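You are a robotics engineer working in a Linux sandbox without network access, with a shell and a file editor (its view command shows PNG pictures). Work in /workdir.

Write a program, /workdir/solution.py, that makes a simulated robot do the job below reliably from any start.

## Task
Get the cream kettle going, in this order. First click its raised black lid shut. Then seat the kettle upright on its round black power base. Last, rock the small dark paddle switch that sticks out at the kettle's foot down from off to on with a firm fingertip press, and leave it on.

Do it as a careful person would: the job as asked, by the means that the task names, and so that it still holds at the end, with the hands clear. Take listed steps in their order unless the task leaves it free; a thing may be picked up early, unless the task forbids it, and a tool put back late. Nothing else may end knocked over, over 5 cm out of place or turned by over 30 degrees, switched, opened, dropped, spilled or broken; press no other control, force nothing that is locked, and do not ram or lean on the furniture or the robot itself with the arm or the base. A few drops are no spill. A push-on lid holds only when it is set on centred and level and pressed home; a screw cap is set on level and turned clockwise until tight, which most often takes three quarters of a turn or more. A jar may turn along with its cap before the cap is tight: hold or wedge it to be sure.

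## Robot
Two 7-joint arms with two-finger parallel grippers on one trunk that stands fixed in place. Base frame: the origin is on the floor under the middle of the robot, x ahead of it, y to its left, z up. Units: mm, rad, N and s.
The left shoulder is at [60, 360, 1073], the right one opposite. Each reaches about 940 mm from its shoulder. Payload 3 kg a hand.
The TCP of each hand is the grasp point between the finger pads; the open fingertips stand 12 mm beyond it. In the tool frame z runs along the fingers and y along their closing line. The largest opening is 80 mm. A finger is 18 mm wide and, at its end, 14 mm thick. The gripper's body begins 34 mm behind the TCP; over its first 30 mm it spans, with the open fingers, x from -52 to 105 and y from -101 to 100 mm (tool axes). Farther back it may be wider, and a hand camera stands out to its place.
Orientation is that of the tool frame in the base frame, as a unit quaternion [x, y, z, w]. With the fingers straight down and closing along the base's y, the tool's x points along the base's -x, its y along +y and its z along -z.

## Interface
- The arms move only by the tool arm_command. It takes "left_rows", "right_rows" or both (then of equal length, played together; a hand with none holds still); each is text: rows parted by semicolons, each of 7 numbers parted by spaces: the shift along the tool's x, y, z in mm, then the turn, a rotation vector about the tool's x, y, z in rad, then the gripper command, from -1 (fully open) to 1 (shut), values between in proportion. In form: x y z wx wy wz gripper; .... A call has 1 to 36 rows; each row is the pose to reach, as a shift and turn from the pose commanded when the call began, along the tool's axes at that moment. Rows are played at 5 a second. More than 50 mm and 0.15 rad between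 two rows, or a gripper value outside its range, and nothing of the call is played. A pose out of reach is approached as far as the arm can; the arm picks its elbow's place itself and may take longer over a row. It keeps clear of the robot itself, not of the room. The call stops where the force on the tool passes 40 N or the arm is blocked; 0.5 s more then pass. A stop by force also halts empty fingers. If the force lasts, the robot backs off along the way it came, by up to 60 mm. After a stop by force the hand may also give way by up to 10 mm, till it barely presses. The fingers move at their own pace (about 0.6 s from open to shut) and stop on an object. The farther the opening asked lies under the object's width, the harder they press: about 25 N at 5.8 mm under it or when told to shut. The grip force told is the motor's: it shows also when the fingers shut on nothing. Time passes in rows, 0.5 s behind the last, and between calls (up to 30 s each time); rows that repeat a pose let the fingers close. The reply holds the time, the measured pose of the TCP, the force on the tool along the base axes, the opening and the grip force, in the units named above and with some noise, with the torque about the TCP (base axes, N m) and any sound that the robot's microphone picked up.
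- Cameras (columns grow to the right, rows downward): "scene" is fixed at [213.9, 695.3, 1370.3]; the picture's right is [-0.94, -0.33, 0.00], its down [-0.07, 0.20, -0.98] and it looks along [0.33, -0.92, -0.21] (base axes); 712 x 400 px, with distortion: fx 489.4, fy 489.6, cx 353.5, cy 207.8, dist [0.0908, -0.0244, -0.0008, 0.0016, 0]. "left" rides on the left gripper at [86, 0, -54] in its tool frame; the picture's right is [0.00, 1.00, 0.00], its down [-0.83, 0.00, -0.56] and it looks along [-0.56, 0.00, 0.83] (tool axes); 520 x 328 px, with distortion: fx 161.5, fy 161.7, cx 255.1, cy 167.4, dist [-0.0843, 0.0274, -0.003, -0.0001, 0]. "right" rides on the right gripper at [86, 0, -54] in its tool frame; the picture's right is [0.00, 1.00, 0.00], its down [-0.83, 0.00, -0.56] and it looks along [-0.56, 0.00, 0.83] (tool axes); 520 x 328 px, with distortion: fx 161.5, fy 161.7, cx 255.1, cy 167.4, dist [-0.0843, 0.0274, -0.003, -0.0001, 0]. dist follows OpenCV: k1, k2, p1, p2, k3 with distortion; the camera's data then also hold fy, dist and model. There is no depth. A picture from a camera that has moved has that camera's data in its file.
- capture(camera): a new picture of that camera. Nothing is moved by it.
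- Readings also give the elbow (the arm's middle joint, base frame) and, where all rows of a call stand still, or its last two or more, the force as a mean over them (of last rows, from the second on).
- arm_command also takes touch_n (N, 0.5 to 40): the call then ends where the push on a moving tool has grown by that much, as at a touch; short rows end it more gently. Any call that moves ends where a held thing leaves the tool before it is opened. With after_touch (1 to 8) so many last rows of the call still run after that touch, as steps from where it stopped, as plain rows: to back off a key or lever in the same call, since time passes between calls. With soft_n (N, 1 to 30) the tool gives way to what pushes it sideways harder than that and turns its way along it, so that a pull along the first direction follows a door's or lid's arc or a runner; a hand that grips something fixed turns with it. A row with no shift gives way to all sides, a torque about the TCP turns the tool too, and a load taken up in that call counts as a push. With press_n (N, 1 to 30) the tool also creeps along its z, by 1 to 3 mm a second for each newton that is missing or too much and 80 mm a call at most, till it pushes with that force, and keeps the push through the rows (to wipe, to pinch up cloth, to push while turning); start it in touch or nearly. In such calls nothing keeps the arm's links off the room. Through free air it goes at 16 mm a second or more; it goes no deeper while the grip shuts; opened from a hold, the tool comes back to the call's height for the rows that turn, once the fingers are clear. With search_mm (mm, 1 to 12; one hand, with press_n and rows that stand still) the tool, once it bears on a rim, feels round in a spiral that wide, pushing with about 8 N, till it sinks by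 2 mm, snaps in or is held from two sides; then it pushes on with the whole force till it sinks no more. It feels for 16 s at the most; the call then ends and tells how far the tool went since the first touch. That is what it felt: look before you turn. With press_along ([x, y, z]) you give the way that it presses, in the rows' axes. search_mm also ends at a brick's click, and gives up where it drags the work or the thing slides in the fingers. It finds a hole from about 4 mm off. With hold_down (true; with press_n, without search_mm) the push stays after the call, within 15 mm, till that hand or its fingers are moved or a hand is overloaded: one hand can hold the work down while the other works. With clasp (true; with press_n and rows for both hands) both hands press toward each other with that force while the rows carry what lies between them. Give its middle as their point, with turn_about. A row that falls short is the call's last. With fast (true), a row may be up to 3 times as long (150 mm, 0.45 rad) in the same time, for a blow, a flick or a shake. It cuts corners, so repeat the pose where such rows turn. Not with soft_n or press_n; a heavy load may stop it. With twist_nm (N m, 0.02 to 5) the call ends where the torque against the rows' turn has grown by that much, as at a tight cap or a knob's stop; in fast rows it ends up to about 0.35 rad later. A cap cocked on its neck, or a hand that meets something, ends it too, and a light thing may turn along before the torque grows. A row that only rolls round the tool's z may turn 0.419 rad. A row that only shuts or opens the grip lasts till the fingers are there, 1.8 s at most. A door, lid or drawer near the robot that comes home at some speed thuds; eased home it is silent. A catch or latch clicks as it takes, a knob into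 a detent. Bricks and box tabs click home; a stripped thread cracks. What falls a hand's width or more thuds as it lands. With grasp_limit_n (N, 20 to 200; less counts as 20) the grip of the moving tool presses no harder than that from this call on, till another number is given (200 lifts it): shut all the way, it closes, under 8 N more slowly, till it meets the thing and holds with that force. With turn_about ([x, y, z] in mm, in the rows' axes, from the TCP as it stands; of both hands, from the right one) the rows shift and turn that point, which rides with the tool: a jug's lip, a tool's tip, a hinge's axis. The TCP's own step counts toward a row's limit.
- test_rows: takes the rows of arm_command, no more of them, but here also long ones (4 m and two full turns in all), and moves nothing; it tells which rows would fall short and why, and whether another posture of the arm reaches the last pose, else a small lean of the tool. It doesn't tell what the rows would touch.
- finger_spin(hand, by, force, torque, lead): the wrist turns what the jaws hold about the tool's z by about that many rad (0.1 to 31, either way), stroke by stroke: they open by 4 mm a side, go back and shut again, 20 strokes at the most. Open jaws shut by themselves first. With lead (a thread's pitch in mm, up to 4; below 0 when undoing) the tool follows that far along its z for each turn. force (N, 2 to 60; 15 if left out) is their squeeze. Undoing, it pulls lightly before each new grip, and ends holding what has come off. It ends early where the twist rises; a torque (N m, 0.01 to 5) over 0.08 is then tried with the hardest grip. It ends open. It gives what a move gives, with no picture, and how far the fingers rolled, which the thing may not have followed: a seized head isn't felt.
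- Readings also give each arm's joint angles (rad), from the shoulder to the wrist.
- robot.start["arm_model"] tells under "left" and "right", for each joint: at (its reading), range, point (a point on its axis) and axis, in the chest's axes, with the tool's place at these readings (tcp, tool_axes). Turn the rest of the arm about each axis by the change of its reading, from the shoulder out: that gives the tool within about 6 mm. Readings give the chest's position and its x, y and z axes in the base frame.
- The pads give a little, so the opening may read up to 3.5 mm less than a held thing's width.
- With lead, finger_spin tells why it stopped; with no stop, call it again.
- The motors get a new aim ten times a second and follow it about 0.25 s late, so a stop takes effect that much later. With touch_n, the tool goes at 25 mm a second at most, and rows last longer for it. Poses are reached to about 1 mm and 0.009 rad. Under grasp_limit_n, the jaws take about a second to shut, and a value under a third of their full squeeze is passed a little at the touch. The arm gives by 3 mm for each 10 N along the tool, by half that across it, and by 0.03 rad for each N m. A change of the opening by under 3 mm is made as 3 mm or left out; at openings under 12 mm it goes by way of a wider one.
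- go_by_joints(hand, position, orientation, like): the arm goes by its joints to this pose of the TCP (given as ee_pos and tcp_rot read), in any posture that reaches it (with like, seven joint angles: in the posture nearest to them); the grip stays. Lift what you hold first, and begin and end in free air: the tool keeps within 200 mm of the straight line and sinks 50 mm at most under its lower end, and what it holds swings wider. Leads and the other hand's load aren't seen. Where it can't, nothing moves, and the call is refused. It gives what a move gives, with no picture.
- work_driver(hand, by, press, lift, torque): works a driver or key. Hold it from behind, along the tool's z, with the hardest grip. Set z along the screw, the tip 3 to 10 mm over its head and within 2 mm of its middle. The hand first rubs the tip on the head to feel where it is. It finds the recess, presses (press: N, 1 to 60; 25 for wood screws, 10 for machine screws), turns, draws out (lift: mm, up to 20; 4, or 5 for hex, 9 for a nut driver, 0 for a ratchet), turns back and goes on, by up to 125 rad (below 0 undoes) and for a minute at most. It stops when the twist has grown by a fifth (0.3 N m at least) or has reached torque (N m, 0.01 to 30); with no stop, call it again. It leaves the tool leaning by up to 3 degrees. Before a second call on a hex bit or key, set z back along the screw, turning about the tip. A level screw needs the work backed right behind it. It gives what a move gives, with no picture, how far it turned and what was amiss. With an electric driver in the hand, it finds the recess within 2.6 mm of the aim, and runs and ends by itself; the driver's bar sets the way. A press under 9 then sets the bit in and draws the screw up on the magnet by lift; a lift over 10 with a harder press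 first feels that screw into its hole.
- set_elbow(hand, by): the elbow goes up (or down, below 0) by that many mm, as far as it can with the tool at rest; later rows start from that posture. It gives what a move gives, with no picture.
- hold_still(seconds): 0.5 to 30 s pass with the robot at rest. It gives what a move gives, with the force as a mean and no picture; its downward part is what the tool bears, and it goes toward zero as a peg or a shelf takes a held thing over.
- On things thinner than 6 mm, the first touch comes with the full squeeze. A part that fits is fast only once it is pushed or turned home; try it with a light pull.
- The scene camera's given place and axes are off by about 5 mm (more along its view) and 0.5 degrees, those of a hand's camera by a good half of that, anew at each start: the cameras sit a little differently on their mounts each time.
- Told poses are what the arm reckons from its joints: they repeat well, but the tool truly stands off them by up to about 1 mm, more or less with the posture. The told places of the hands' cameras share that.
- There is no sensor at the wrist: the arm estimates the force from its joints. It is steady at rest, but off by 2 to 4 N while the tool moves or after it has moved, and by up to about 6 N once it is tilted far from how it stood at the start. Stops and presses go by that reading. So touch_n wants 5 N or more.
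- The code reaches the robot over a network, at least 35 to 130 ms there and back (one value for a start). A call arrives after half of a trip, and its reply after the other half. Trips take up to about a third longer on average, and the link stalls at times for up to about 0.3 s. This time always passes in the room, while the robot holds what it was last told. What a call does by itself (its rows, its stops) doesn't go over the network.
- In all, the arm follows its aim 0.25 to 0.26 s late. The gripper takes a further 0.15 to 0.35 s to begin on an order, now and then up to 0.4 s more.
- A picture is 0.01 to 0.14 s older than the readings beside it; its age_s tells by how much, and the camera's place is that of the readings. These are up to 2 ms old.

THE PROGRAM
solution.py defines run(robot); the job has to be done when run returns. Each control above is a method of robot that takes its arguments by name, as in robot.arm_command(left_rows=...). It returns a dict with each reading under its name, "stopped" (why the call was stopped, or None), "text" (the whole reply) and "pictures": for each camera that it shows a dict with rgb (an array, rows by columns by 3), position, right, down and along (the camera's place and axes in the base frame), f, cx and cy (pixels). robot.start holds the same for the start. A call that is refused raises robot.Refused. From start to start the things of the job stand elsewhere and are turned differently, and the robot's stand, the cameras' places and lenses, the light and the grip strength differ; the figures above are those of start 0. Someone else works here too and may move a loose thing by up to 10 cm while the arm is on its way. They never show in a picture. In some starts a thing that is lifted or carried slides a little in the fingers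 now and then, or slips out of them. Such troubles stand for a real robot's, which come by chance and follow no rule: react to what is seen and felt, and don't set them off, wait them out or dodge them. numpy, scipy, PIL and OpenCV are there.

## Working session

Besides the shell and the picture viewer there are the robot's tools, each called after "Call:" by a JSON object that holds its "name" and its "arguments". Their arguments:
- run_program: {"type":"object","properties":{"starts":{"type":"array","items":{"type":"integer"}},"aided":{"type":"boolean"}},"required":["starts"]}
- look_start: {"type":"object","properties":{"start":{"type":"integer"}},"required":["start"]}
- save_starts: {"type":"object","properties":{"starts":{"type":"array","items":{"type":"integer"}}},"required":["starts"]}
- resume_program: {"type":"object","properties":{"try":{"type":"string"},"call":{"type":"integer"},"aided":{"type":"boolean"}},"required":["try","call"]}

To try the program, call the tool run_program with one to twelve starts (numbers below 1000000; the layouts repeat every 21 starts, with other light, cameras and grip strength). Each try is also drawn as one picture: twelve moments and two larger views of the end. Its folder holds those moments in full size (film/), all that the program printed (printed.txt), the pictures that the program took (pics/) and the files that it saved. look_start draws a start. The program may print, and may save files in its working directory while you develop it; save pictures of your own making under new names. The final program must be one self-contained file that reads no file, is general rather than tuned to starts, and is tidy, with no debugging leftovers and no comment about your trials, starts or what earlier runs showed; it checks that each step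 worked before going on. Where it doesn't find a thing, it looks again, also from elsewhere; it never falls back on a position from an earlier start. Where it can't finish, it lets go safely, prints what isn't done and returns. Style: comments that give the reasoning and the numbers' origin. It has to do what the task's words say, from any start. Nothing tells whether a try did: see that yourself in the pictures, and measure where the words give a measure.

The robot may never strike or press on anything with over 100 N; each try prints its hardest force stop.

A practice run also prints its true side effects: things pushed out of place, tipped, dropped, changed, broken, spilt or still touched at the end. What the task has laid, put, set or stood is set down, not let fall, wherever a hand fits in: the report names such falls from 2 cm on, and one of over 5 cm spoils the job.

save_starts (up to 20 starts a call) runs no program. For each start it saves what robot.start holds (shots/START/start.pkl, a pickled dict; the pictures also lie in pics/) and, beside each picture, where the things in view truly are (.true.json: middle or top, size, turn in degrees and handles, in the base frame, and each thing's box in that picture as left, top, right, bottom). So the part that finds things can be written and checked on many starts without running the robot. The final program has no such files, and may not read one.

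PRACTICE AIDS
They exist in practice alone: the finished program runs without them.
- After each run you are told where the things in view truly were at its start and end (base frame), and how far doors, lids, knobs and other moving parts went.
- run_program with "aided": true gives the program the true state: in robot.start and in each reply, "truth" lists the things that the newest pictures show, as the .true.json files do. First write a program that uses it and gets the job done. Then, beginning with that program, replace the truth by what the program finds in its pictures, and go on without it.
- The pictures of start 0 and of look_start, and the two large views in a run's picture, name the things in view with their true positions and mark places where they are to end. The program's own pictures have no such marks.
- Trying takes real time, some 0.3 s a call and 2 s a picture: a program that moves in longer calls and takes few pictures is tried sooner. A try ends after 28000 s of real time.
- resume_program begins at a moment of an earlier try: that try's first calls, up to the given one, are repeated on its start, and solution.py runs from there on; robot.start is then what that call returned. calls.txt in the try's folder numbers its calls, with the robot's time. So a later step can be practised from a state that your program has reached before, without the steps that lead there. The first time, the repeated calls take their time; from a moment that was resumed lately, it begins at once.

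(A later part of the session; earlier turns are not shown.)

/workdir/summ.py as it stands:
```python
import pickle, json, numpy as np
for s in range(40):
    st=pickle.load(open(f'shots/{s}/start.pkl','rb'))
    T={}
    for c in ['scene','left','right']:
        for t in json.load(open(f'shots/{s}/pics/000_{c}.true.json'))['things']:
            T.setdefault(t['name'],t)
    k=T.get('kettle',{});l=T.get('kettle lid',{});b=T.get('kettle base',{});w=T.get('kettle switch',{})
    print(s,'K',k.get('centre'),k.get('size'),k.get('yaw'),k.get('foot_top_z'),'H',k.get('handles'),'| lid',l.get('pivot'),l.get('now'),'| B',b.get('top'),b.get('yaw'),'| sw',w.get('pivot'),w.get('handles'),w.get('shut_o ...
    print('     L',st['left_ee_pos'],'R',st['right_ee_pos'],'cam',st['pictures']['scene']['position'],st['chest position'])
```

```bash
cd /workdir; cat src/e_job.py; cat dev/wrap.py; cat dev/summ.py
```

```text
# ---------------------------------------------------------------- the job

GUARD = 12.0        # N; well over the 2 to 6 N by which the force reading errs
WEIGHT = 14.0       # N; the kettle with its water
# High and near the robot, where nothing stands, and apart so that each sees past something else.
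LOOKOUTS = [(480, 120, 1400), (400, 320, 1420), (380, 20, 1440)]


class Job:
    def __init__(self, robot):
        self.robot = robot
        self.arms = [Arm(robot.start, hand) for hand in HANDS]
        self.world = World()
        self.clicked = False
        self.seated = False
        self.way_back = []          # while the kettle hangs in a hand: the poses back to where it stood
        self.working = self.arms[0]
        self.failed_holds = []

    # Moving and looking

    def move(self, arm, way, shift=ROW_SHIFT, grip=None, **options):
        """Takes the hand through the poses; tells whether it got there without being stopped."""
        arm.grip = arm.grip if grip is None else grip
        poses = np.concatenate([between(a, b, shift) for a, b in zip([arm.pose, *way], way)])
        for first in range(0, len(poses), 36):
            part, (place, axes) = poses[first:first + 36], arm.told
            rows = np.c_[(part[:, :3] - place) @ axes, Rotation.from_matrix(axes.T @ tool_axes(part)).as_rotvec(),
                         np.full(len(part), arm.grip)]
            text = ";".join(" ".join("%.4f" % value for value in row) for row in rows)
            reply = self.robot.arm_command(**{arm.hand + "_rows": text}, **options)
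            self.clicked |= "click" in reply["text"]
            for each in self.arms:
                each.read(reply)
            arm.pose = part[-1].copy()
            if reply["stopped"]:
                lag = np.linalg.norm(part[:, :3] - arm.position, axis=1)
                lag += 100 * np.linalg.norm(tool_axes(part) - arm.rotation, axis=(1, 2))
                arm.pose = np.r_[arm.position, part[lag.argmin(), 3:]]
            # Rows count from the pose last commanded.  A load bends the hand away from that,
            # but a free hand that is 2 mm or 0.02 rad off shows that the count was lost.
            arm.told = arm.pose[:3], tool_axes(arm.pose)
            miss = np.linalg.norm(arm.position - arm.told[0]), np.linalg.norm(arm.rotation - arm.told[1])
            print('  move', arm.hand, reply['time'], arm.position, arm.pose[3:] / DEG, 'miss %.1f %.3f' % miss, 'F', arm.force, 'gap', arm.gap, reply['stopped'], [l for l in reply['text'].split('\n') if not l.startswith(('time', 'left', 'right', 'chest'))])  #DEV
            if not self.way_back and (miss[0] > 2 or miss[1] > 0.02 * np.sqrt(2)):
                arm.told = arm.position, arm.rotation
                if not reply["stopped"] and miss[0] > 15:
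                    arm.pose[:3] = arm.position
                    return False
            if reply["stopped"]:
                return False
        return True

    def go(self, arm, way, **options):
        """A move that nothing should stop."""
        if not self.move(arm, way, **options):
            raise Trouble("the %s hand was stopped on its way" % arm.hand)

    def look(self, *cameras):
        pictures = {camera: self.robot.capture(camera=camera)["pictures"][camera] for camera in cameras}
        views = [View(camera, picture, self.arms, self.world.state) for camera, picture in pictures.items()]
        self.world.update(views)
        self.robot.note(self.world)  #DEV
        return views

    def take(self, arm):
        """Makes this arm the working one and parks the other."""
        other = self.arms[arm.side > 0]
        goal = parked(other, other.pose[5])
        if np.linalg.norm(other.pose - goal) > 5:
            self.go(other, [goal])
        self.working = arm

    def close_in(self, arm, aim):
        """Looks, and goes on to aim(), a pose that depends on the kettle, till that no longer changes."""
        for _ in range(4):
            self.look(arm.hand, "scene")
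            goal = aim()
            off = np.linalg.norm(goal[:3] - arm.pose[:3]) + 100 * abs(goal[3] - arm.pose[3])
            if off > 25:
                break
            if off > 0.7:
                self.go(arm, [goal], touch_n=GUARD)
            if off < 4:
                return
        raise Trouble("the kettle has been moved")

    def get_clear(self):
        """Puts the kettle back if it hangs in the hand, and leads the hand out the way it came."""
        arm = self.working
        if self.way_back:
            self.move(arm, self.way_back, shift=15)
            self.set_down(arm, np.r_[self.picked_from])
        if arm.way_out:
            way, arm.way_out = arm.way_out, []
            self.go(arm, way)

    # The steps

    def look_round(self):
        """Finds the things, from where the hands are or else from other places."""
        left = self.arms[0]
        for lookout in [None] + LOOKOUTS:
            if lookout:
                self.take(left)
                self.go(left, [pose_at(lookout, 0, 85 * DEG, left.pose[5])])
            try:
                views = self.look(*CAMERA)
            except Trouble as trouble:
                print("Looking from elsewhere, as %s." % trouble)
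                continue
            self.world.note_others(views)
            return
        raise Trouble("the kettle and its base were not both found")

    def shut_lid(self):
        world = self.world
        cost, arm = plan_lid(self.arms, world)
        if cost >= 100:
            raise Trouble("there is no free way to the lid")
        self.take(arm)
        approach, _ = lid_way(arm, world.foot, world.heading)
        self.go(arm, approach[:2], grip=1)
        self.close_in(arm, lambda: lid_way(arm, world.foot, world.heading)[0][1])
        approach, _ = lid_way(arm, world.foot, world.heading)
        arm.way_out = [approach[1]]
        self.go(arm, approach[2:])
        self.close_in(arm, lambda: lid_way(arm, world.foot, world.heading)[0][2])
        # From about 55 degrees on the lid falls by itself.  A press on the knob makes sure of the catch.
        _, arc = lid_way(arm, world.foot, world.heading)
        self.clicked = False
        self.move(arm, arc, shift=12, touch_n=GUARD)
        touched = not self.move(arm, [arc[-1] - [0, 0, 27, 0, 0, 0]], shift=3, touch_n=8)
        # With the fingers on the shut lid's knob the TCP is 14 mm above it.
        home = touched and abs(arm.position[2] - world.foot[2] - KNOB_TOP - 14) < 6
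        arm.way_out = [np.r_[arm.pose[:2], TOP + 310, arm.pose[3:]]]
        self.get_clear()
        views = self.survey(arm, lid=0.0)
        if world.agreement(views, "lid", LID_OPEN) > world.agreement(views, "lid", 0.0) or not (home or self.clicked):
            world.lid = LID_OPEN
            raise Trouble("the lid did not click shut")

    def survey(self, arm, lid):
        """A close look down on the kettle, the base and what stands round them."""
        world = self.world
        self.go(arm, [survey_pose(arm, world.foot, world.heading, world.base)], grip=-1)
        world.lid = lid
        views = self.look(*CAMERA)
        world.note_others(views)
        return views

    def seat_kettle(self):
        world = self.world
        cost, arm, swerve, final = plan_carry(self.arms, world)
        print('carry plan', cost, arm.hand, swerve, final / DEG)  #DEV
        if cost >= 100:
            raise Trouble("there is no free way to carry the kettle")
        if arm is not self.working:
            self.take(arm)
            self.survey(arm, lid=0.0)
        self.pick_up(arm)
        for stage in range(3):
            self.carry(arm, carry_way(arm, self.picked_from, self.picked_heading, world.base, swerve, final)[stage])
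        # The hand bends under the load and the kettle sits differently in it each time: aim by eye.
        for _ in range(4):
            off = (world.base - world.foot) * [1, 1, 0]
            if np.linalg.norm(off) < 0.7:
                break
            self.carry(arm, arm.pose + np.r_[off, 0, 0, 0])
        self.set_down(arm, world.base + SEAT * UP)
        self.look(arm.hand, "scene")
        # On the rim it would stand 3 mm higher and lean by 3 degrees.
        off = world.foot - world.base - SEAT * UP
        print('seated?', off, world.tilt / DEG)  #DEV
        self.seated = np.hypot(*off[:2]) < 5 and abs(off[2]) < 2.5 and world.tilt < 1.3 * DEG
        self.get_clear()
        if not self.seated:
            raise Trouble("the kettle does not sit home on its base")

    def pick_up(self, arm):
        world = self.world
        way = handle_way(arm, world.foot, world.heading)
        self.go(arm, way[:1], grip=-1)
        self.close_in(arm, lambda: handle_way(arm, world.foot, world.heading)[0])
        way = handle_way(arm, world.foot, world.heading)
        arm.way_out = way[:1]
        self.go(arm, way[1:])
        self.close_in(arm, lambda: handle_way(arm, world.foot, world.heading)[1])
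        arm.way_out = handle_way(arm, world.foot, world.heading)[::-1]
        self.go(arm, [cage_pose(arm, world.foot, world.heading)], shift=15, touch_n=GUARD)
        self.close_in(arm, lambda: cage_pose(arm, world.foot, world.heading))
        # Step by step, so that the fingers centre the bar gently.  Behind it they can shut fully.
        caged = all(self.move(arm, [arm.pose], grip=grip) for grip in (0.2, 0.4, 0.6, 0.8, 1.0)) and arm.gap < 4
        if not caged:
            self.move(arm, [arm.pose], grip=-1)
            raise Trouble("the fingers did not shut behind the handle")
        self.picked_from, self.picked_heading, self.unloaded = world.foot, world.heading, arm.force[2]
        self.hold = arm.rotation.T @ (world.foot - 8 * UP - arm.position)
        self.way_back = [cage_pose(arm, world.foot * [1, 1, 0] + TOP * UP, world.heading, up=LIFT)]

    def carry(self, arm, goal):
        """Takes the hanging kettle on to the goal, and sees how it hangs there."""
        world = self.world
        rise = goal[2] - arm.pose[2] > 20
        arrived = self.move(arm, [goal, goal, goal], shift=5 if rise else 15)
        foot = arm.position + arm.rotation @ self.hold
        world.place(KETTLE, [*foot, 0, 0, arm.pose[3]], ANYHOW)
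        if self.unloaded - arm.force[2] < WEIGHT / 2:
            self.let_go(arm, foot * [1, 1, 0] + TOP * UP)
            raise Trouble("the kettle does not hang in the hand")
        if not arrived:
            raise Trouble("the kettle met something on its way")
        self.way_back.insert(0, goal)
        self.look(arm.hand, "scene")
        self.hold = arm.rotation.T @ (world.foot - arm.position)

    def set_down(self, arm, place):
        """Lowers the kettle till it stands, and lets go.

        After its foot touches, the hand goes 8 mm on, by which the bar slid when it was lifted.
        """
        foot = arm.position + arm.rotation @ self.hold
        lower = arm.pose - [0, 0, foot[2] - place[2] + 8 + 3, 0, 0, 0]
        self.move(arm, [lower, lower], shift=4, touch_n=WEIGHT + 8)
        self.let_go(arm, np.r_[foot[:2], place[2]])

    def let_go(self, arm, foot):
        """Opens the hand and draws it back from the kettle, which stands about at foot."""
        self.way_back = []
        self.world.place(KETTLE, [*foot, 0, 0, arm.pose[3]], ANYHOW)
        self.move(arm, [arm.pose], grip=-1)
        above, behind = handle_way(arm, foot, arm.pose[3])
        arm.way_out = [above]
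        self.go(arm, [behind], shift=20)

    def switch_on(self):
        world, hold = self.world, None

        def way():
            return switch_ways(world.foot, world.heading, hold[None])[0]

        # The look down from over the switch shows best what stands beside it, and may change the plan.
        for _ in range(3):
            world.note_others(self.look(*CAMERA))
            cost, arm, best = plan_press(self.arms, world, world.foot, world.heading, self.failed_holds)
            print('press plan', cost, arm.hand, best[:3] / DEG, best[3])  #DEV
            if cost >= 100:
                raise Trouble("there is no free way to the switch")
            if arm is self.working and np.array_equal(best, hold):
                break
            hold = best
            self.take(arm)
            self.go(arm, way()[:1], grip=-1 if hold[3] else 1)
        self.failed_holds.append(hold)
        high, over, on, pressed = way()
        arm.way_out = [high]
        self.go(arm, [over], touch_n=GUARD)
        self.close_in(arm, lambda: way()[1])
        high, over, on, pressed = way()
        arm.way_out = [over, high]
        self.clicked = False
        self.move(arm, [on + [0, 0, 6, 0, 0, 0], pressed - [0, 0, 6, 0, 0, 0]], shift=2, touch_n=GUARD)
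        print('depth', on[2] - arm.position[2])  #DEV
        self.go(arm, [over + 0.15 * (high - over)])
        arm.way_out = [high]
        world.paddle = PADDLE_ON
        views = self.look(arm.hand, "scene")
        on, off = (world.agreement(views, "paddle", angle) for angle in (PADDLE_ON, 0.0))
        self.get_clear()
        if on - off < (-0.15 if self.clicked else 0.3):
            world.paddle = 0.0
            raise Trouble("the switch did not stay on")

    def left_to_do(self):
        steps = [(self.world.lid, self.shut_lid, "the lid is not shut"),
                 (not self.seated, self.seat_kettle, "the kettle is not on its base"),
                 (not self.world.paddle, self.switch_on, "the switch is not on")]
        return [(step, text) for undone, step, text in steps if undone]


def run(robot):
    job = Job(robot)
    for _ in range(8):
        try:
            job.get_clear()
            job.look_round()
            while job.left_to_do():
                job.left_to_do()[0][0]()
            print("The lid is shut, the kettle is on its base and the switch is on.")
            return
        except (Trouble, robot.Refused) as trouble:
            print("Trouble: %s." % trouble)
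    try:
        job.get_clear()
    except (Trouble, robot.Refused) as trouble:
        print("Trouble: %s." % trouble)
    print("Not done: %s." % ", ".join(text for _, text in job.left_to_do()))


# ---- development wrapper
import pickle, builtins, traceback, time as _time
np.set_printoptions(precision=1, suppress=True, linewidth=200)
_run = run
def print(*a, **k):
    with open('dev.txt', 'a') as f: builtins.print(*a, file=f, **k)
    if a and str(a[0]).startswith(('Trouble', 'Not done', 'The lid', 'Looking', 'seated', 'Traceback')): builtins.print(*a, **k)
class _Rec:
    def __init__(s, r): s.r = r; s.start = r.start; s.Refused = r.Refused; s.log = [('start', {}, r.start)]; s.T = {}
    def call(s, n, k):
        rep = getattr(s.r, n)(**k); s.log.append((n, k, rep))
        for t in rep.get('truth', []): s.T[t['name'] + ('2' if t['name'] == 'kettle base' and 'top' not in t else '')] = t
        return rep
    def __getattr__(s, n): return lambda **k: s.call(n, k)
    def note(s, w):
        m = '      est foot %s hd %.1f tilt %s base %s' % (w.foot, w.heading / DEG, w.state[KETTLE][3:5] / DEG, w.base[:2])
        if 'kettle' in s.T and 'kettle base' in s.T:
            k = s.T['kettle']; _, R, p = w.things(w.state)[1]
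            m += ' | ERR K %s yaw %.1f (tilt %s) B %s sw %s lid %s' % (p + R @ [-31.3, 0, 98] - k['centre'], (w.heading / DEG - k['yaw'] + 360) % 360 - 180, k['tilt'], w.base[:2] - s.T['kettle base']['top'][:2], s.T.get('kettle switch', {}).get('now'), s.T.get('kettle lid', {}).get('now'))
        print(m)
def run(robot):
    r = _Rec(robot); t0 = _time.process_time()
    try: _run(r)
    except Exception: print(traceback.format_exc())
    print('cpu', _time.process_time() - t0)
    if not globals().get('REPLAY'): pickle.dump([(n, k, {a: ({c: {x: y for x, y in q.items() if x != 'rgb'} for c, q in b.items()} if a == 'pictures' else b) for a, b in rep.items()}) for n, k, rep in r.log], open('log.pkl', 'wb'))
import sys,re,glob,ast,numpy as np
for d in sys.argv[1:]:
    L=open(d+'/dev.txt').read().splitlines(); ks=[];bs=[];out=[];eK=[];eB=[];mv=0
    for l in L:
        if l.startswith('      see'):
            sh=ast.literal_eval(re.search(r'\{.*\}',l).group()); ks.append(sh['kettle']); bs.append(sh['base']); m=re.search(r'\} \[\d+, \d+, (\d)\] (.*)',l)
            if m and (m.group(1)!='0' or (m.group(2)!='[]' and len(ks)>1)): out.append('look%d moved%s doubt%s'%(len(ks),m.group(1),m.group(2)))
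        elif 'ERR K' in l:
            a=re.search(r'ERR K \[(.*?)\].*B \[(.*?)\]',l); eK.append(np.abs(np.array(a.group(1).split(),float)).max()); eB.append(np.abs(np.array(a.group(2).split(),float)).max())
        elif l.startswith(('carry plan','press plan','depth','Trouble','Looking','Not done','Traceback','seated')): out.append(re.sub(r'\s+',' ',re.sub(r'(\d\.\d\d)\d+',r'\1',l)).replace(' plan',''))
        elif 'agree' in l: out.append(' '.join(l.split()[1:]))
        elif 'stopped in' in l: out.append('STOP@'+l.split()[2])
    mug=[l.split()[-2] for l in L if 'other mug' in l]
    print(d.split('/')[-1],'minshare %.2f %.2f'%(min(k for k in ks if k),min(b for b in bs if b)),'err %.1f %.1f'%(max(eK[1:]),max(eB[1:])) if eK else '','mug',' '.join(mug),'|','; '.join(out))
```

```bash
cd /workdir; cat dev/cache.py dev/replay.py dev/t_lamp.py; ls runs | tail -12; grep -v "^      \(other\|corner\)" runs/012_start6/dev.txt | cut -c1-230 | sed -n 1,200p | grep -n "move" | cut -c1-200
```

```text
"""Replays runs and pickles (views, state) of every look into RUNDIR/looks.pkl"""
import sys; sys.path.insert(0,'/workdir/dev'); from replay import *
import copy
def looks(d):
    G=module(d+'/solution.py'); G['print']=lambda *a,**k:None; out=[]; J=G['Job']; old=J.look
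    def look(self,*c):
        v=old(self,*c); out.append(dict(pics={x.camera:x.picture for x in v},arms=[{k:getattr(a,k) for k in('position','rotation','joints','gap')} for a in self.arms],state=self.world.state.copy(),spread=self.world.spread.copy(),lid=self.world.lid,paddle=self.world.paddle,others=copy.deepcopy(self.world.others),by=sys._getframe(1).f_code.co_name)); return v
    J.look=look; log=load(d)
    try: G['run'](Fake(log))
    except Done: pass
    pickle.dump((log[0][2],out),open(d+'/looks.pkl','wb')); print(d,len(out))
def views(G,start,L):
    arms=[G['Arm'](start,h) for h in G['HANDS']]
    for a,s in zip(arms,L['arms']): a.__dict__.update(s)
    return [G['View'](c,p,arms,L['state']) for c,p in L['pics'].items()]
if __name__=='__main__':
    for d in sys.argv[1:]: looks(d)
"""python3 dev/replay.py RUNDIR : replays the logged replies to the present solution.py (pictures and readings in order)."""
import sys,os,pickle,glob,numpy as np
from PIL import Image
def load(d):
    log=pickle.load(open(d+'/log.pkl','rb')); files=sorted(glob.glob(d+'/pics/*.png')); i=0
    for n,k,rep in log:
        P=rep.get('pictures') or {}
        if n=='start':
            for c,p in P.items(): p['rgb']=np.array(Image.open(d+'/pics/000_%s.png'%c).convert('RGB')); p['file']='000_'+c
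            files=[f for f in files if '/000_' not in f]
        elif n=='capture':
            for c,p in P.items():
                assert files[i].endswith(c+'.png'),(files[i],c); p['rgb']=np.array(Image.open(files[i]).convert('RGB')); p['file']=os.path.basename(files[i])[:-4]; i+=1
    return log
class Done(BaseException): pass
class Fake:
    class Refused(Exception): pass
    def __init__(s,log): s.log=log; s.start=log[0][2]; s.i=1
    def __getattr__(s,n):
        def f(**k):
            if n=='capture':
                while s.i<len(s.log) and s.log[s.i][0]!='capture':
                    print('   (skipping logged move %d)'%s.i); s.i+=1
            if s.i>=len(s.log): raise Done
            if s.log[s.i][0]!=n:
                print('   (extra move)'); return [r for m,_,r in s.log[:s.i] if m=='arm_command'][-1]
            s.i+=1; return s.log[s.i-1][2]
        return f
def module(path='/workdir/solution.py'):
    G={'REPLAY':1,'__name__':'sol'}; exec(compile(open(path).read(),path,'exec'),G); G['print']=print; return G
if __name__=='__main__':
    G=module()
    try: G['run'](Fake(load(sys.argv[1])))
    except Done: print('log ended')
import sys; sys.path.insert(0,'/workdir/dev'); from cache import *
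G=module(); globals().update({k:v for k,v in G.items() if k not in('__name__','print','run','load')})
for d in sys.argv[1:]:
    st,LL=pickle.load(open(d+'/looks.pkl','rb')); w=World(); print(d); out=[]
    G['print']=lambda *a:out.append(a)
    for L in LL:
        w.state=L['state']; w.lid=L['lid']; V=views(G,st,L); w.lamp_is_lit(V)
        if len(V)==3: w.note_others(V)
    print(' lamp',*[max(o[1]) for o in out if 'lamp' in o[0]][:-1],[o[1] for o in out if 'lamp' in o[0]][-1])
    for n in('mug','blender'): print(' ',n,*['%s %.2f %d |'%o[2:5] for o in out if o[1:2]==(n,)] if 0 else ['%s %.2f %d |'%o[2:5] for o in out if 'other' in o[0] and o[1]==n])
009_start7
010_start1
010_start3
011_start12
011_start18
011_start24
012_start10
012_start13
012_start5
012_start6
012_start8
012_start9
3:  move right 10.4 [ 250.  -330.3 1400.4] [ 0. 90.  0.] miss 0.5 0.007 F [-1.9  0.8  0.4] gap 80.0 None []
4:  move left 18.2 [ 385.5  217.7 1252. ] [ 45.  52. 180.] miss 0.5 0.003 F [-0.3 -0.7  1.2] gap 0.0 None []
5:  move left 19.3 [ 394.5  226.7 1219.7] [ 45.  40. 180.] miss 0.4 0.006 F [-0.9  0.   0.8] gap 0.0 None []
8:  move left 21.6 [ 396.1  227.1 1219.7] [ 45.  40. 180.] miss 0.6 0.003 F [-1.5  0.2  0.5] gap 0.0 None []
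9:  move left 22.6 [ 440.4  271.2 1209.9] [ 45.  40. 180.] miss 0.7 0.006 F [ 0.9 -1.   0.7] gap 0.0 None []
12:  move left 30.5 [ 537.   367.7 1175.9] [ 45.1  40.  180. ] miss 0.5 0.005 F [-1.7 -2.5 -0.5] gap 0.0 None ['heard: click']
13:  move left 32.6 [ 536.9  366.9 1160.6] [ 45.1  40.  180. ] miss 0.0 0.007 F [0.9 0.4 2.1] gap 0.0 stopped in row 8 (left hand): the force on the tool changed by as much as was asked; the commanded
14:  move left 33.6 [ 537.   366.7 1230.5] [ 45.1  40.  180. ] miss 0.5 0.011 F [ 0.2 -1.6 -1.4] gap 0.0 None []
15:  move left 34.9 [ 548.3  407.1 1225.1] [ 45.1  25.  180. ] miss 0.4 0.010 F [-0.1 -0.1 -0.1] gap 79.5 None []
21:  move left 45.4 [ 392.4  224.7 1209.8] [ 45.  20. 180.] miss 1.3 0.007 F [ 0.9 -0.2 -1.1] gap 79.5 None []
24:  move left 48.0 [ 393.2  223.9 1060.2] [ 45.   0. 180.] miss 0.2 0.003 F [-0.2 -1.3 -0.1] gap 79.5 None []
27:  move left 53.3 [ 457.2  288.  1060.1] [ 45.   0. 180.] miss 0.6 0.002 F [ 0.4 -1.9 -2.2] gap 79.5 None []
30:  move left 55.9 [ 457.1  287.7 1060.1] [ 45.   0. 180.] miss 0.3 0.002 F [ 0.5 -1.9 -2.1] gap 32.5 None []
31:  move left 57.1 [ 457.1  287.7 1060.1] [ 45.   0. 180.] miss 0.3 0.002 F [ 0.5 -2.  -2.2] gap 24.5 None []
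32:  move left 58.1 [ 457.1  287.7 1060.1] [ 45.   0. 180.] miss 0.3 0.002 F [ 0.5 -2.1 -2.1] gap 16.5 None []
33:  move left 59.4 [ 457.1  287.7 1060.1] [ 45.   0. 180.] miss 0.3 0.002 F [ 0.4 -2.  -2. ] gap 8.8 None []
34:  move left 60.5 [ 457.1  287.7 1060.1] [ 45.   0. 180.] miss 0.3 0.002 F [ 0.5 -1.8 -2.3] gap 0.0 None []
35:  move left 64.1 [ 456.8  288.1 1105.4] [ 45.   0. 180.] miss 0.8 0.008 F [  0.4  -1.2 -15.5] gap 0.0 None []
38:  move left 68.9 [ 567.6  425.2 1104.4] [ 52.5   0.  180. ] miss 0.6 0.009 F [ -0.9  -2.6 -16.3] gap 0.0 None []
41:  move left 73.8 [ 679.6  565.6 1103.9] [ 60.   0. 180.] miss 1.6 0.011 F [ -0.5  -1.8 -17.1] gap 0.0 None []
44:  move left 76.1 [ 682.4  565.7 1104.9] [ 60.   0. 180.] miss 0.3 0.011 F [ -0.4  -2.7 -17.4] gap 0.0 None []
47:  move left 78.3 [ 682.5  567.1 1104.7] [ 60.   0. 180.] miss 0.9 0.010 F [ -0.6  -1.9 -17.3] gap 0.0 None []
50:  move left 81.8 [ 682.9  566.  1083.9] [ 60.   0. 180.] miss 0.0 0.030 F [-1.8 -2.9 -8.5] gap 0.0 stopped in row 9 (left hand): the force on the tool changed by as much as was asked; the commanded
51:  move left 84.6 [ 682.3  565.7 1083.2] [ 60.   0. 180.] miss 1.0 0.026 F [ 0.4 -2.  -3.3] gap 80.0 None []
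52:  move left 86.2 [ 635.1  487.6 1073.5] [ 60.   0. 180.] miss 2.6 0.027 F [-0.9 -0.9 -1.5] gap 80.0 None []
56:  move left 88.6 [ 634.9  487.5 1226.7] [ 60.  20. 180.] miss 0.8 0.007 F [ 0.5 -0.6 -1.1] gap 80.0 None []
60:  move left 101.8 [ 550.9  656.4 1249.7] [ 0.5 57.5 15. ] miss 1.0 0.004 F [1.5 1.  0.8] gap 0.0 None []
64:  move left 117.9 [ 535.7  637.8 1249.6] [ 45.5  27.5 195. ] miss 0.6 0.007 F [ 0.4 -1.7 -1. ] gap 79.8 None []
68:  move left 135.8 [ 584.3  686.9 1010.2] [ 45.5  27.5 195. ] miss 0.5 0.007 F [-0.4 -0.5  0.1] gap 79.8 None []
71:  move left 141.6 [584.4 686.8 973.6] [ 45.5  27.5 195. ] miss 4.5 0.020 F [-1.6  1.4  7.8] gap 79.0 None ['heard: click']
73:  move left 142.6 [ 577.6  679.5 1040.4] [ 45.5  27.5 195. ] miss 5.7 0.021 F [ 0.9 -1.4 -1.7] gap 79.8 None []
78:  move left 145.3 [ 534.2  636.6 1250.1] [ 45.5  27.5 195. ] miss 1.4 0.002 F [ 1.  -2.1 -1.3] gap 79.8 None []
```

```bash
cd /workdir; for d in runs/011_* runs/012_*; do echo $d; grep "  move" $d/dev.txt | awk '/gap 0.0/ && /F \[.*-1[0-9]\.[0-9]\]/{p=NR} {a[NR]=$0} END{for(i=p;i<=p+3;i++) print a[i]}' | cut -c1-130; done; grep -h "stopped in" runs/012_start6/dev.txt | cut -c100-600
```

```text
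runs/011_start12
  move left 84.1 [ 819.3  124.4 1104.5] [ 37.5   0.  180. ] miss 1.5 0.007 F [  0.2   1.2 -16.5] gap 0.0 None []
  move left 87.4 [ 818.7  124.1 1084.7] [ 37.5   0.  180. ] miss 8.4 0.028 F [-1.4  1.8  2.2] gap 0.0 None []
  move left 90.5 [ 817.9  123.2 1083.6] [ 37.5   0.  180. ] miss 7.4 0.004 F [ 0.5  1.1 -2.2] gap 80.0 None []
  move left 92.0 [ 745.2   69.6 1069.3] [ 37.5   0.  180. ] miss 7.0 0.007 F [ 0.8  1.8 -3.2] gap 80.0 None []
runs/011_start18
  move left 78.5 [ 800.2   90.4 1104.6] [ 29.9   0.  180. ] miss 0.8 0.012 F [  0.1   0.6 -13.1] gap 0.0 None []
  move left 80.8 [ 801.3   91.6 1104.2] [ 29.9   0.  180. ] miss 0.9 0.012 F [  0.5   0.9 -13. ] gap 0.0 None []
  move left 83.8 [ 800.8   90.4 1083.8] [ 29.9   0.  180. ] miss 8.2 0.026 F [-0.5  0.2  5.2] gap 0.0 None []
  move left 86.9 [ 800.1   89.6 1083.3] [ 29.9   0.  180. ] miss 7.9 0.006 F [1.9 1.7 0.4] gap 79.8 None []
runs/011_start24
  move left 83.4 [ 792.4  128.3 1104.4] [ 22.5   0.  180. ] miss 1.0 0.004 F [ -0.9  -1.5 -12.7] gap 0.0 None []
  move left 86.5 [ 792.1  127.3 1084.3] [ 22.5   0.  180. ] miss 8.1 0.019 F [-2.9 -1.1  6.4] gap 0.0 None []
  move left 89.5 [ 791.6  126.9 1083.2] [ 22.5   0.  180. ] miss 7.0 0.005 F [-1.  -0.9  1.3] gap 79.5 None []
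  move left 91.1 [ 705.9   94.5 1068.2] [ 22.5   0.  180. ] miss 8.0 0.004 F [ 0.1 -0.9  0.9] gap 79.5 None []
runs/012_start10
  move left 81.8 [ 771.  -182.6 1104.6] [ -0.1   0.  180. ] miss 0.6 0.003 F [ -1.1   3.8 -15.8] gap 0.0 None []
  move left 85.2 [ 770.8 -182.5 1083.4] [ -0.1   0.  180. ] miss 8.0 0.025 F [-2.9  3.5  2.2] gap 0.0 None []
  move left 88.2 [ 769.9 -182.8 1081.8] [ -0.1   0.  180. ] miss 6.5 0.003 F [-0.5  2.8 -2.4] gap 79.9 None []
  move left 89.7 [ 679.4 -180.6 1069.5] [ -0.1   0.  180. ] miss 6.8 0.003 F [-0.2  4.5 -2.4] gap 79.9 None []
runs/012_start13
  move left 93.6 [ 802.4   19.7 1105.1] [ 37.3   0.  180. ] miss 0.7 0.010 F [ -0.8  -0.7 -14.4] gap 0.0 None []
  move left 96.8 [ 801.5   19.  1083.6] [ 37.3   0.  180. ] miss 7.9 0.031 F [-0.8 -0.6  1. ] gap 0.0 None []
  move left 99.9 [ 801.3   18.5 1082.8] [ 37.3   0.  180. ] miss 7.2 0.006 F [-0.3  0.8  0.6] gap 80.0 None []
  move left 101.5 [ 727.1  -35.9 1068.7] [ 37.3   0.  180. ] miss 7.7 0.007 F [-0.1  1.9 -1.5] gap 80.0 None []
runs/012_start5
  move left 74.1 [ 818.4 -120.3 1104.5] [  7.5   0.  180. ] miss 0.6 0.002 F [  0.7   0.4 -16.7] gap 0.0 None []
  move left 77.7 [ 818.1 -119.9 1083.2] [  7.5   0.  180. ] miss 8.4 0.026 F [-0.4 -0.5  0.2] gap 0.0 None []
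  move left 80.6 [ 817.6 -121.1 1081.9] [  7.5   0.  180. ] miss 7.1 0.003 F [ 1.2 -0.2 -2.7] gap 79.9 None []
  move left 82.1 [ 726.5 -131.  1068.8] [  7.5   0.  180. ] miss 7.3 0.002 F [ 1.6  0.6 -3.1] gap 79.9 None []
runs/012_start6
  move left 78.3 [ 682.5  567.1 1104.7] [ 60.   0. 180.] miss 0.9 0.010 F [ -0.6  -1.9 -17.3] gap 0.0 None []
  move left 81.8 [ 682.9  566.  1083.9] [ 60.   0. 180.] miss 0.0 0.030 F [-1.8 -2.9 -8.5] gap 0.0 stopped in row 9 (left hand): t
  move left 84.6 [ 682.3  565.7 1083.2] [ 60.   0. 180.] miss 1.0 0.026 F [ 0.4 -2.  -3.3] gap 80.0 None []
  move left 86.2 [ 635.1  487.6 1073.5] [ 60.   0. 180.] miss 2.6 0.027 F [-0.9 -0.9 -1.5] gap 80.0 None []
runs/012_start8
  move left 91.1 [ 844.3 -116.3 1104.5] [ -0.2   0.  180. ] miss 0.7 0.004 F [ -2.5   0.1 -17.5] gap 0.0 None []
  move left 94.7 [ 844.5 -115.8 1084.5] [ -0.2   0.  180. ] miss 8.1 0.033 F [-0.9 -1.7 -1.3] gap 0.0 None []
  move left 98.1 [ 842.6 -116.  1083. ] [ -0.2   0.  180. ] miss 6.8 0.001 F [-1.2  0.6 -4.8] gap 79.9 None []
  move left 99.8 [ 752.  -113.4 1068.8] [ -0.2   0.  180. ] miss 7.5 0.004 F [ 0.7 -2.2 -5. ] gap 79.9 None []
runs/012_start9
  move right 92.6 [ 840.5 -151.1 1104.2] [  -7.5    0.  -180. ] miss 0.9 0.003 F [ -0.6  -0.6 -12.7] gap 0.0 None []
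  move right 95.9 [ 840.1 -151.5 1084.6] [  -7.5    0.  -180. ] miss 8.3 0.023 F [-2.9 -1.1  5.2] gap 0.0 None []
  move right 99.1 [ 839.5 -151.1 1083. ] [  -7.5    0.  -180. ] miss 6.7 0.005 F [-0.2 -0.7  1.4] gap 80.1 None []
  move right 100.7 [ 748.1 -141.6 1068.8] [  -7.5    0.  -180. ] miss 7.3 0.008 F [-0.7  0.4  0. ] gap 80.1 None []
stopped in row 8 (left hand): the force on the tool changed by as much as was asked; the commanded pose now lies on the row's line, as far along as the tool got ["stopped in row 8 (left hand): the force on the tool changed by as much as was asked; the commanded pose now lies on the row's line, as far along as the tool got"]
stopped in row 9 (left hand): the force on the tool changed by as much as was asked; the commanded pose now lies on the row's line, as far along as the tool got ["stopped in row 9 (left hand): the force on the tool changed by as much as was asked; the commanded pose now lies on the row's line, as far along as the tool got"]
```

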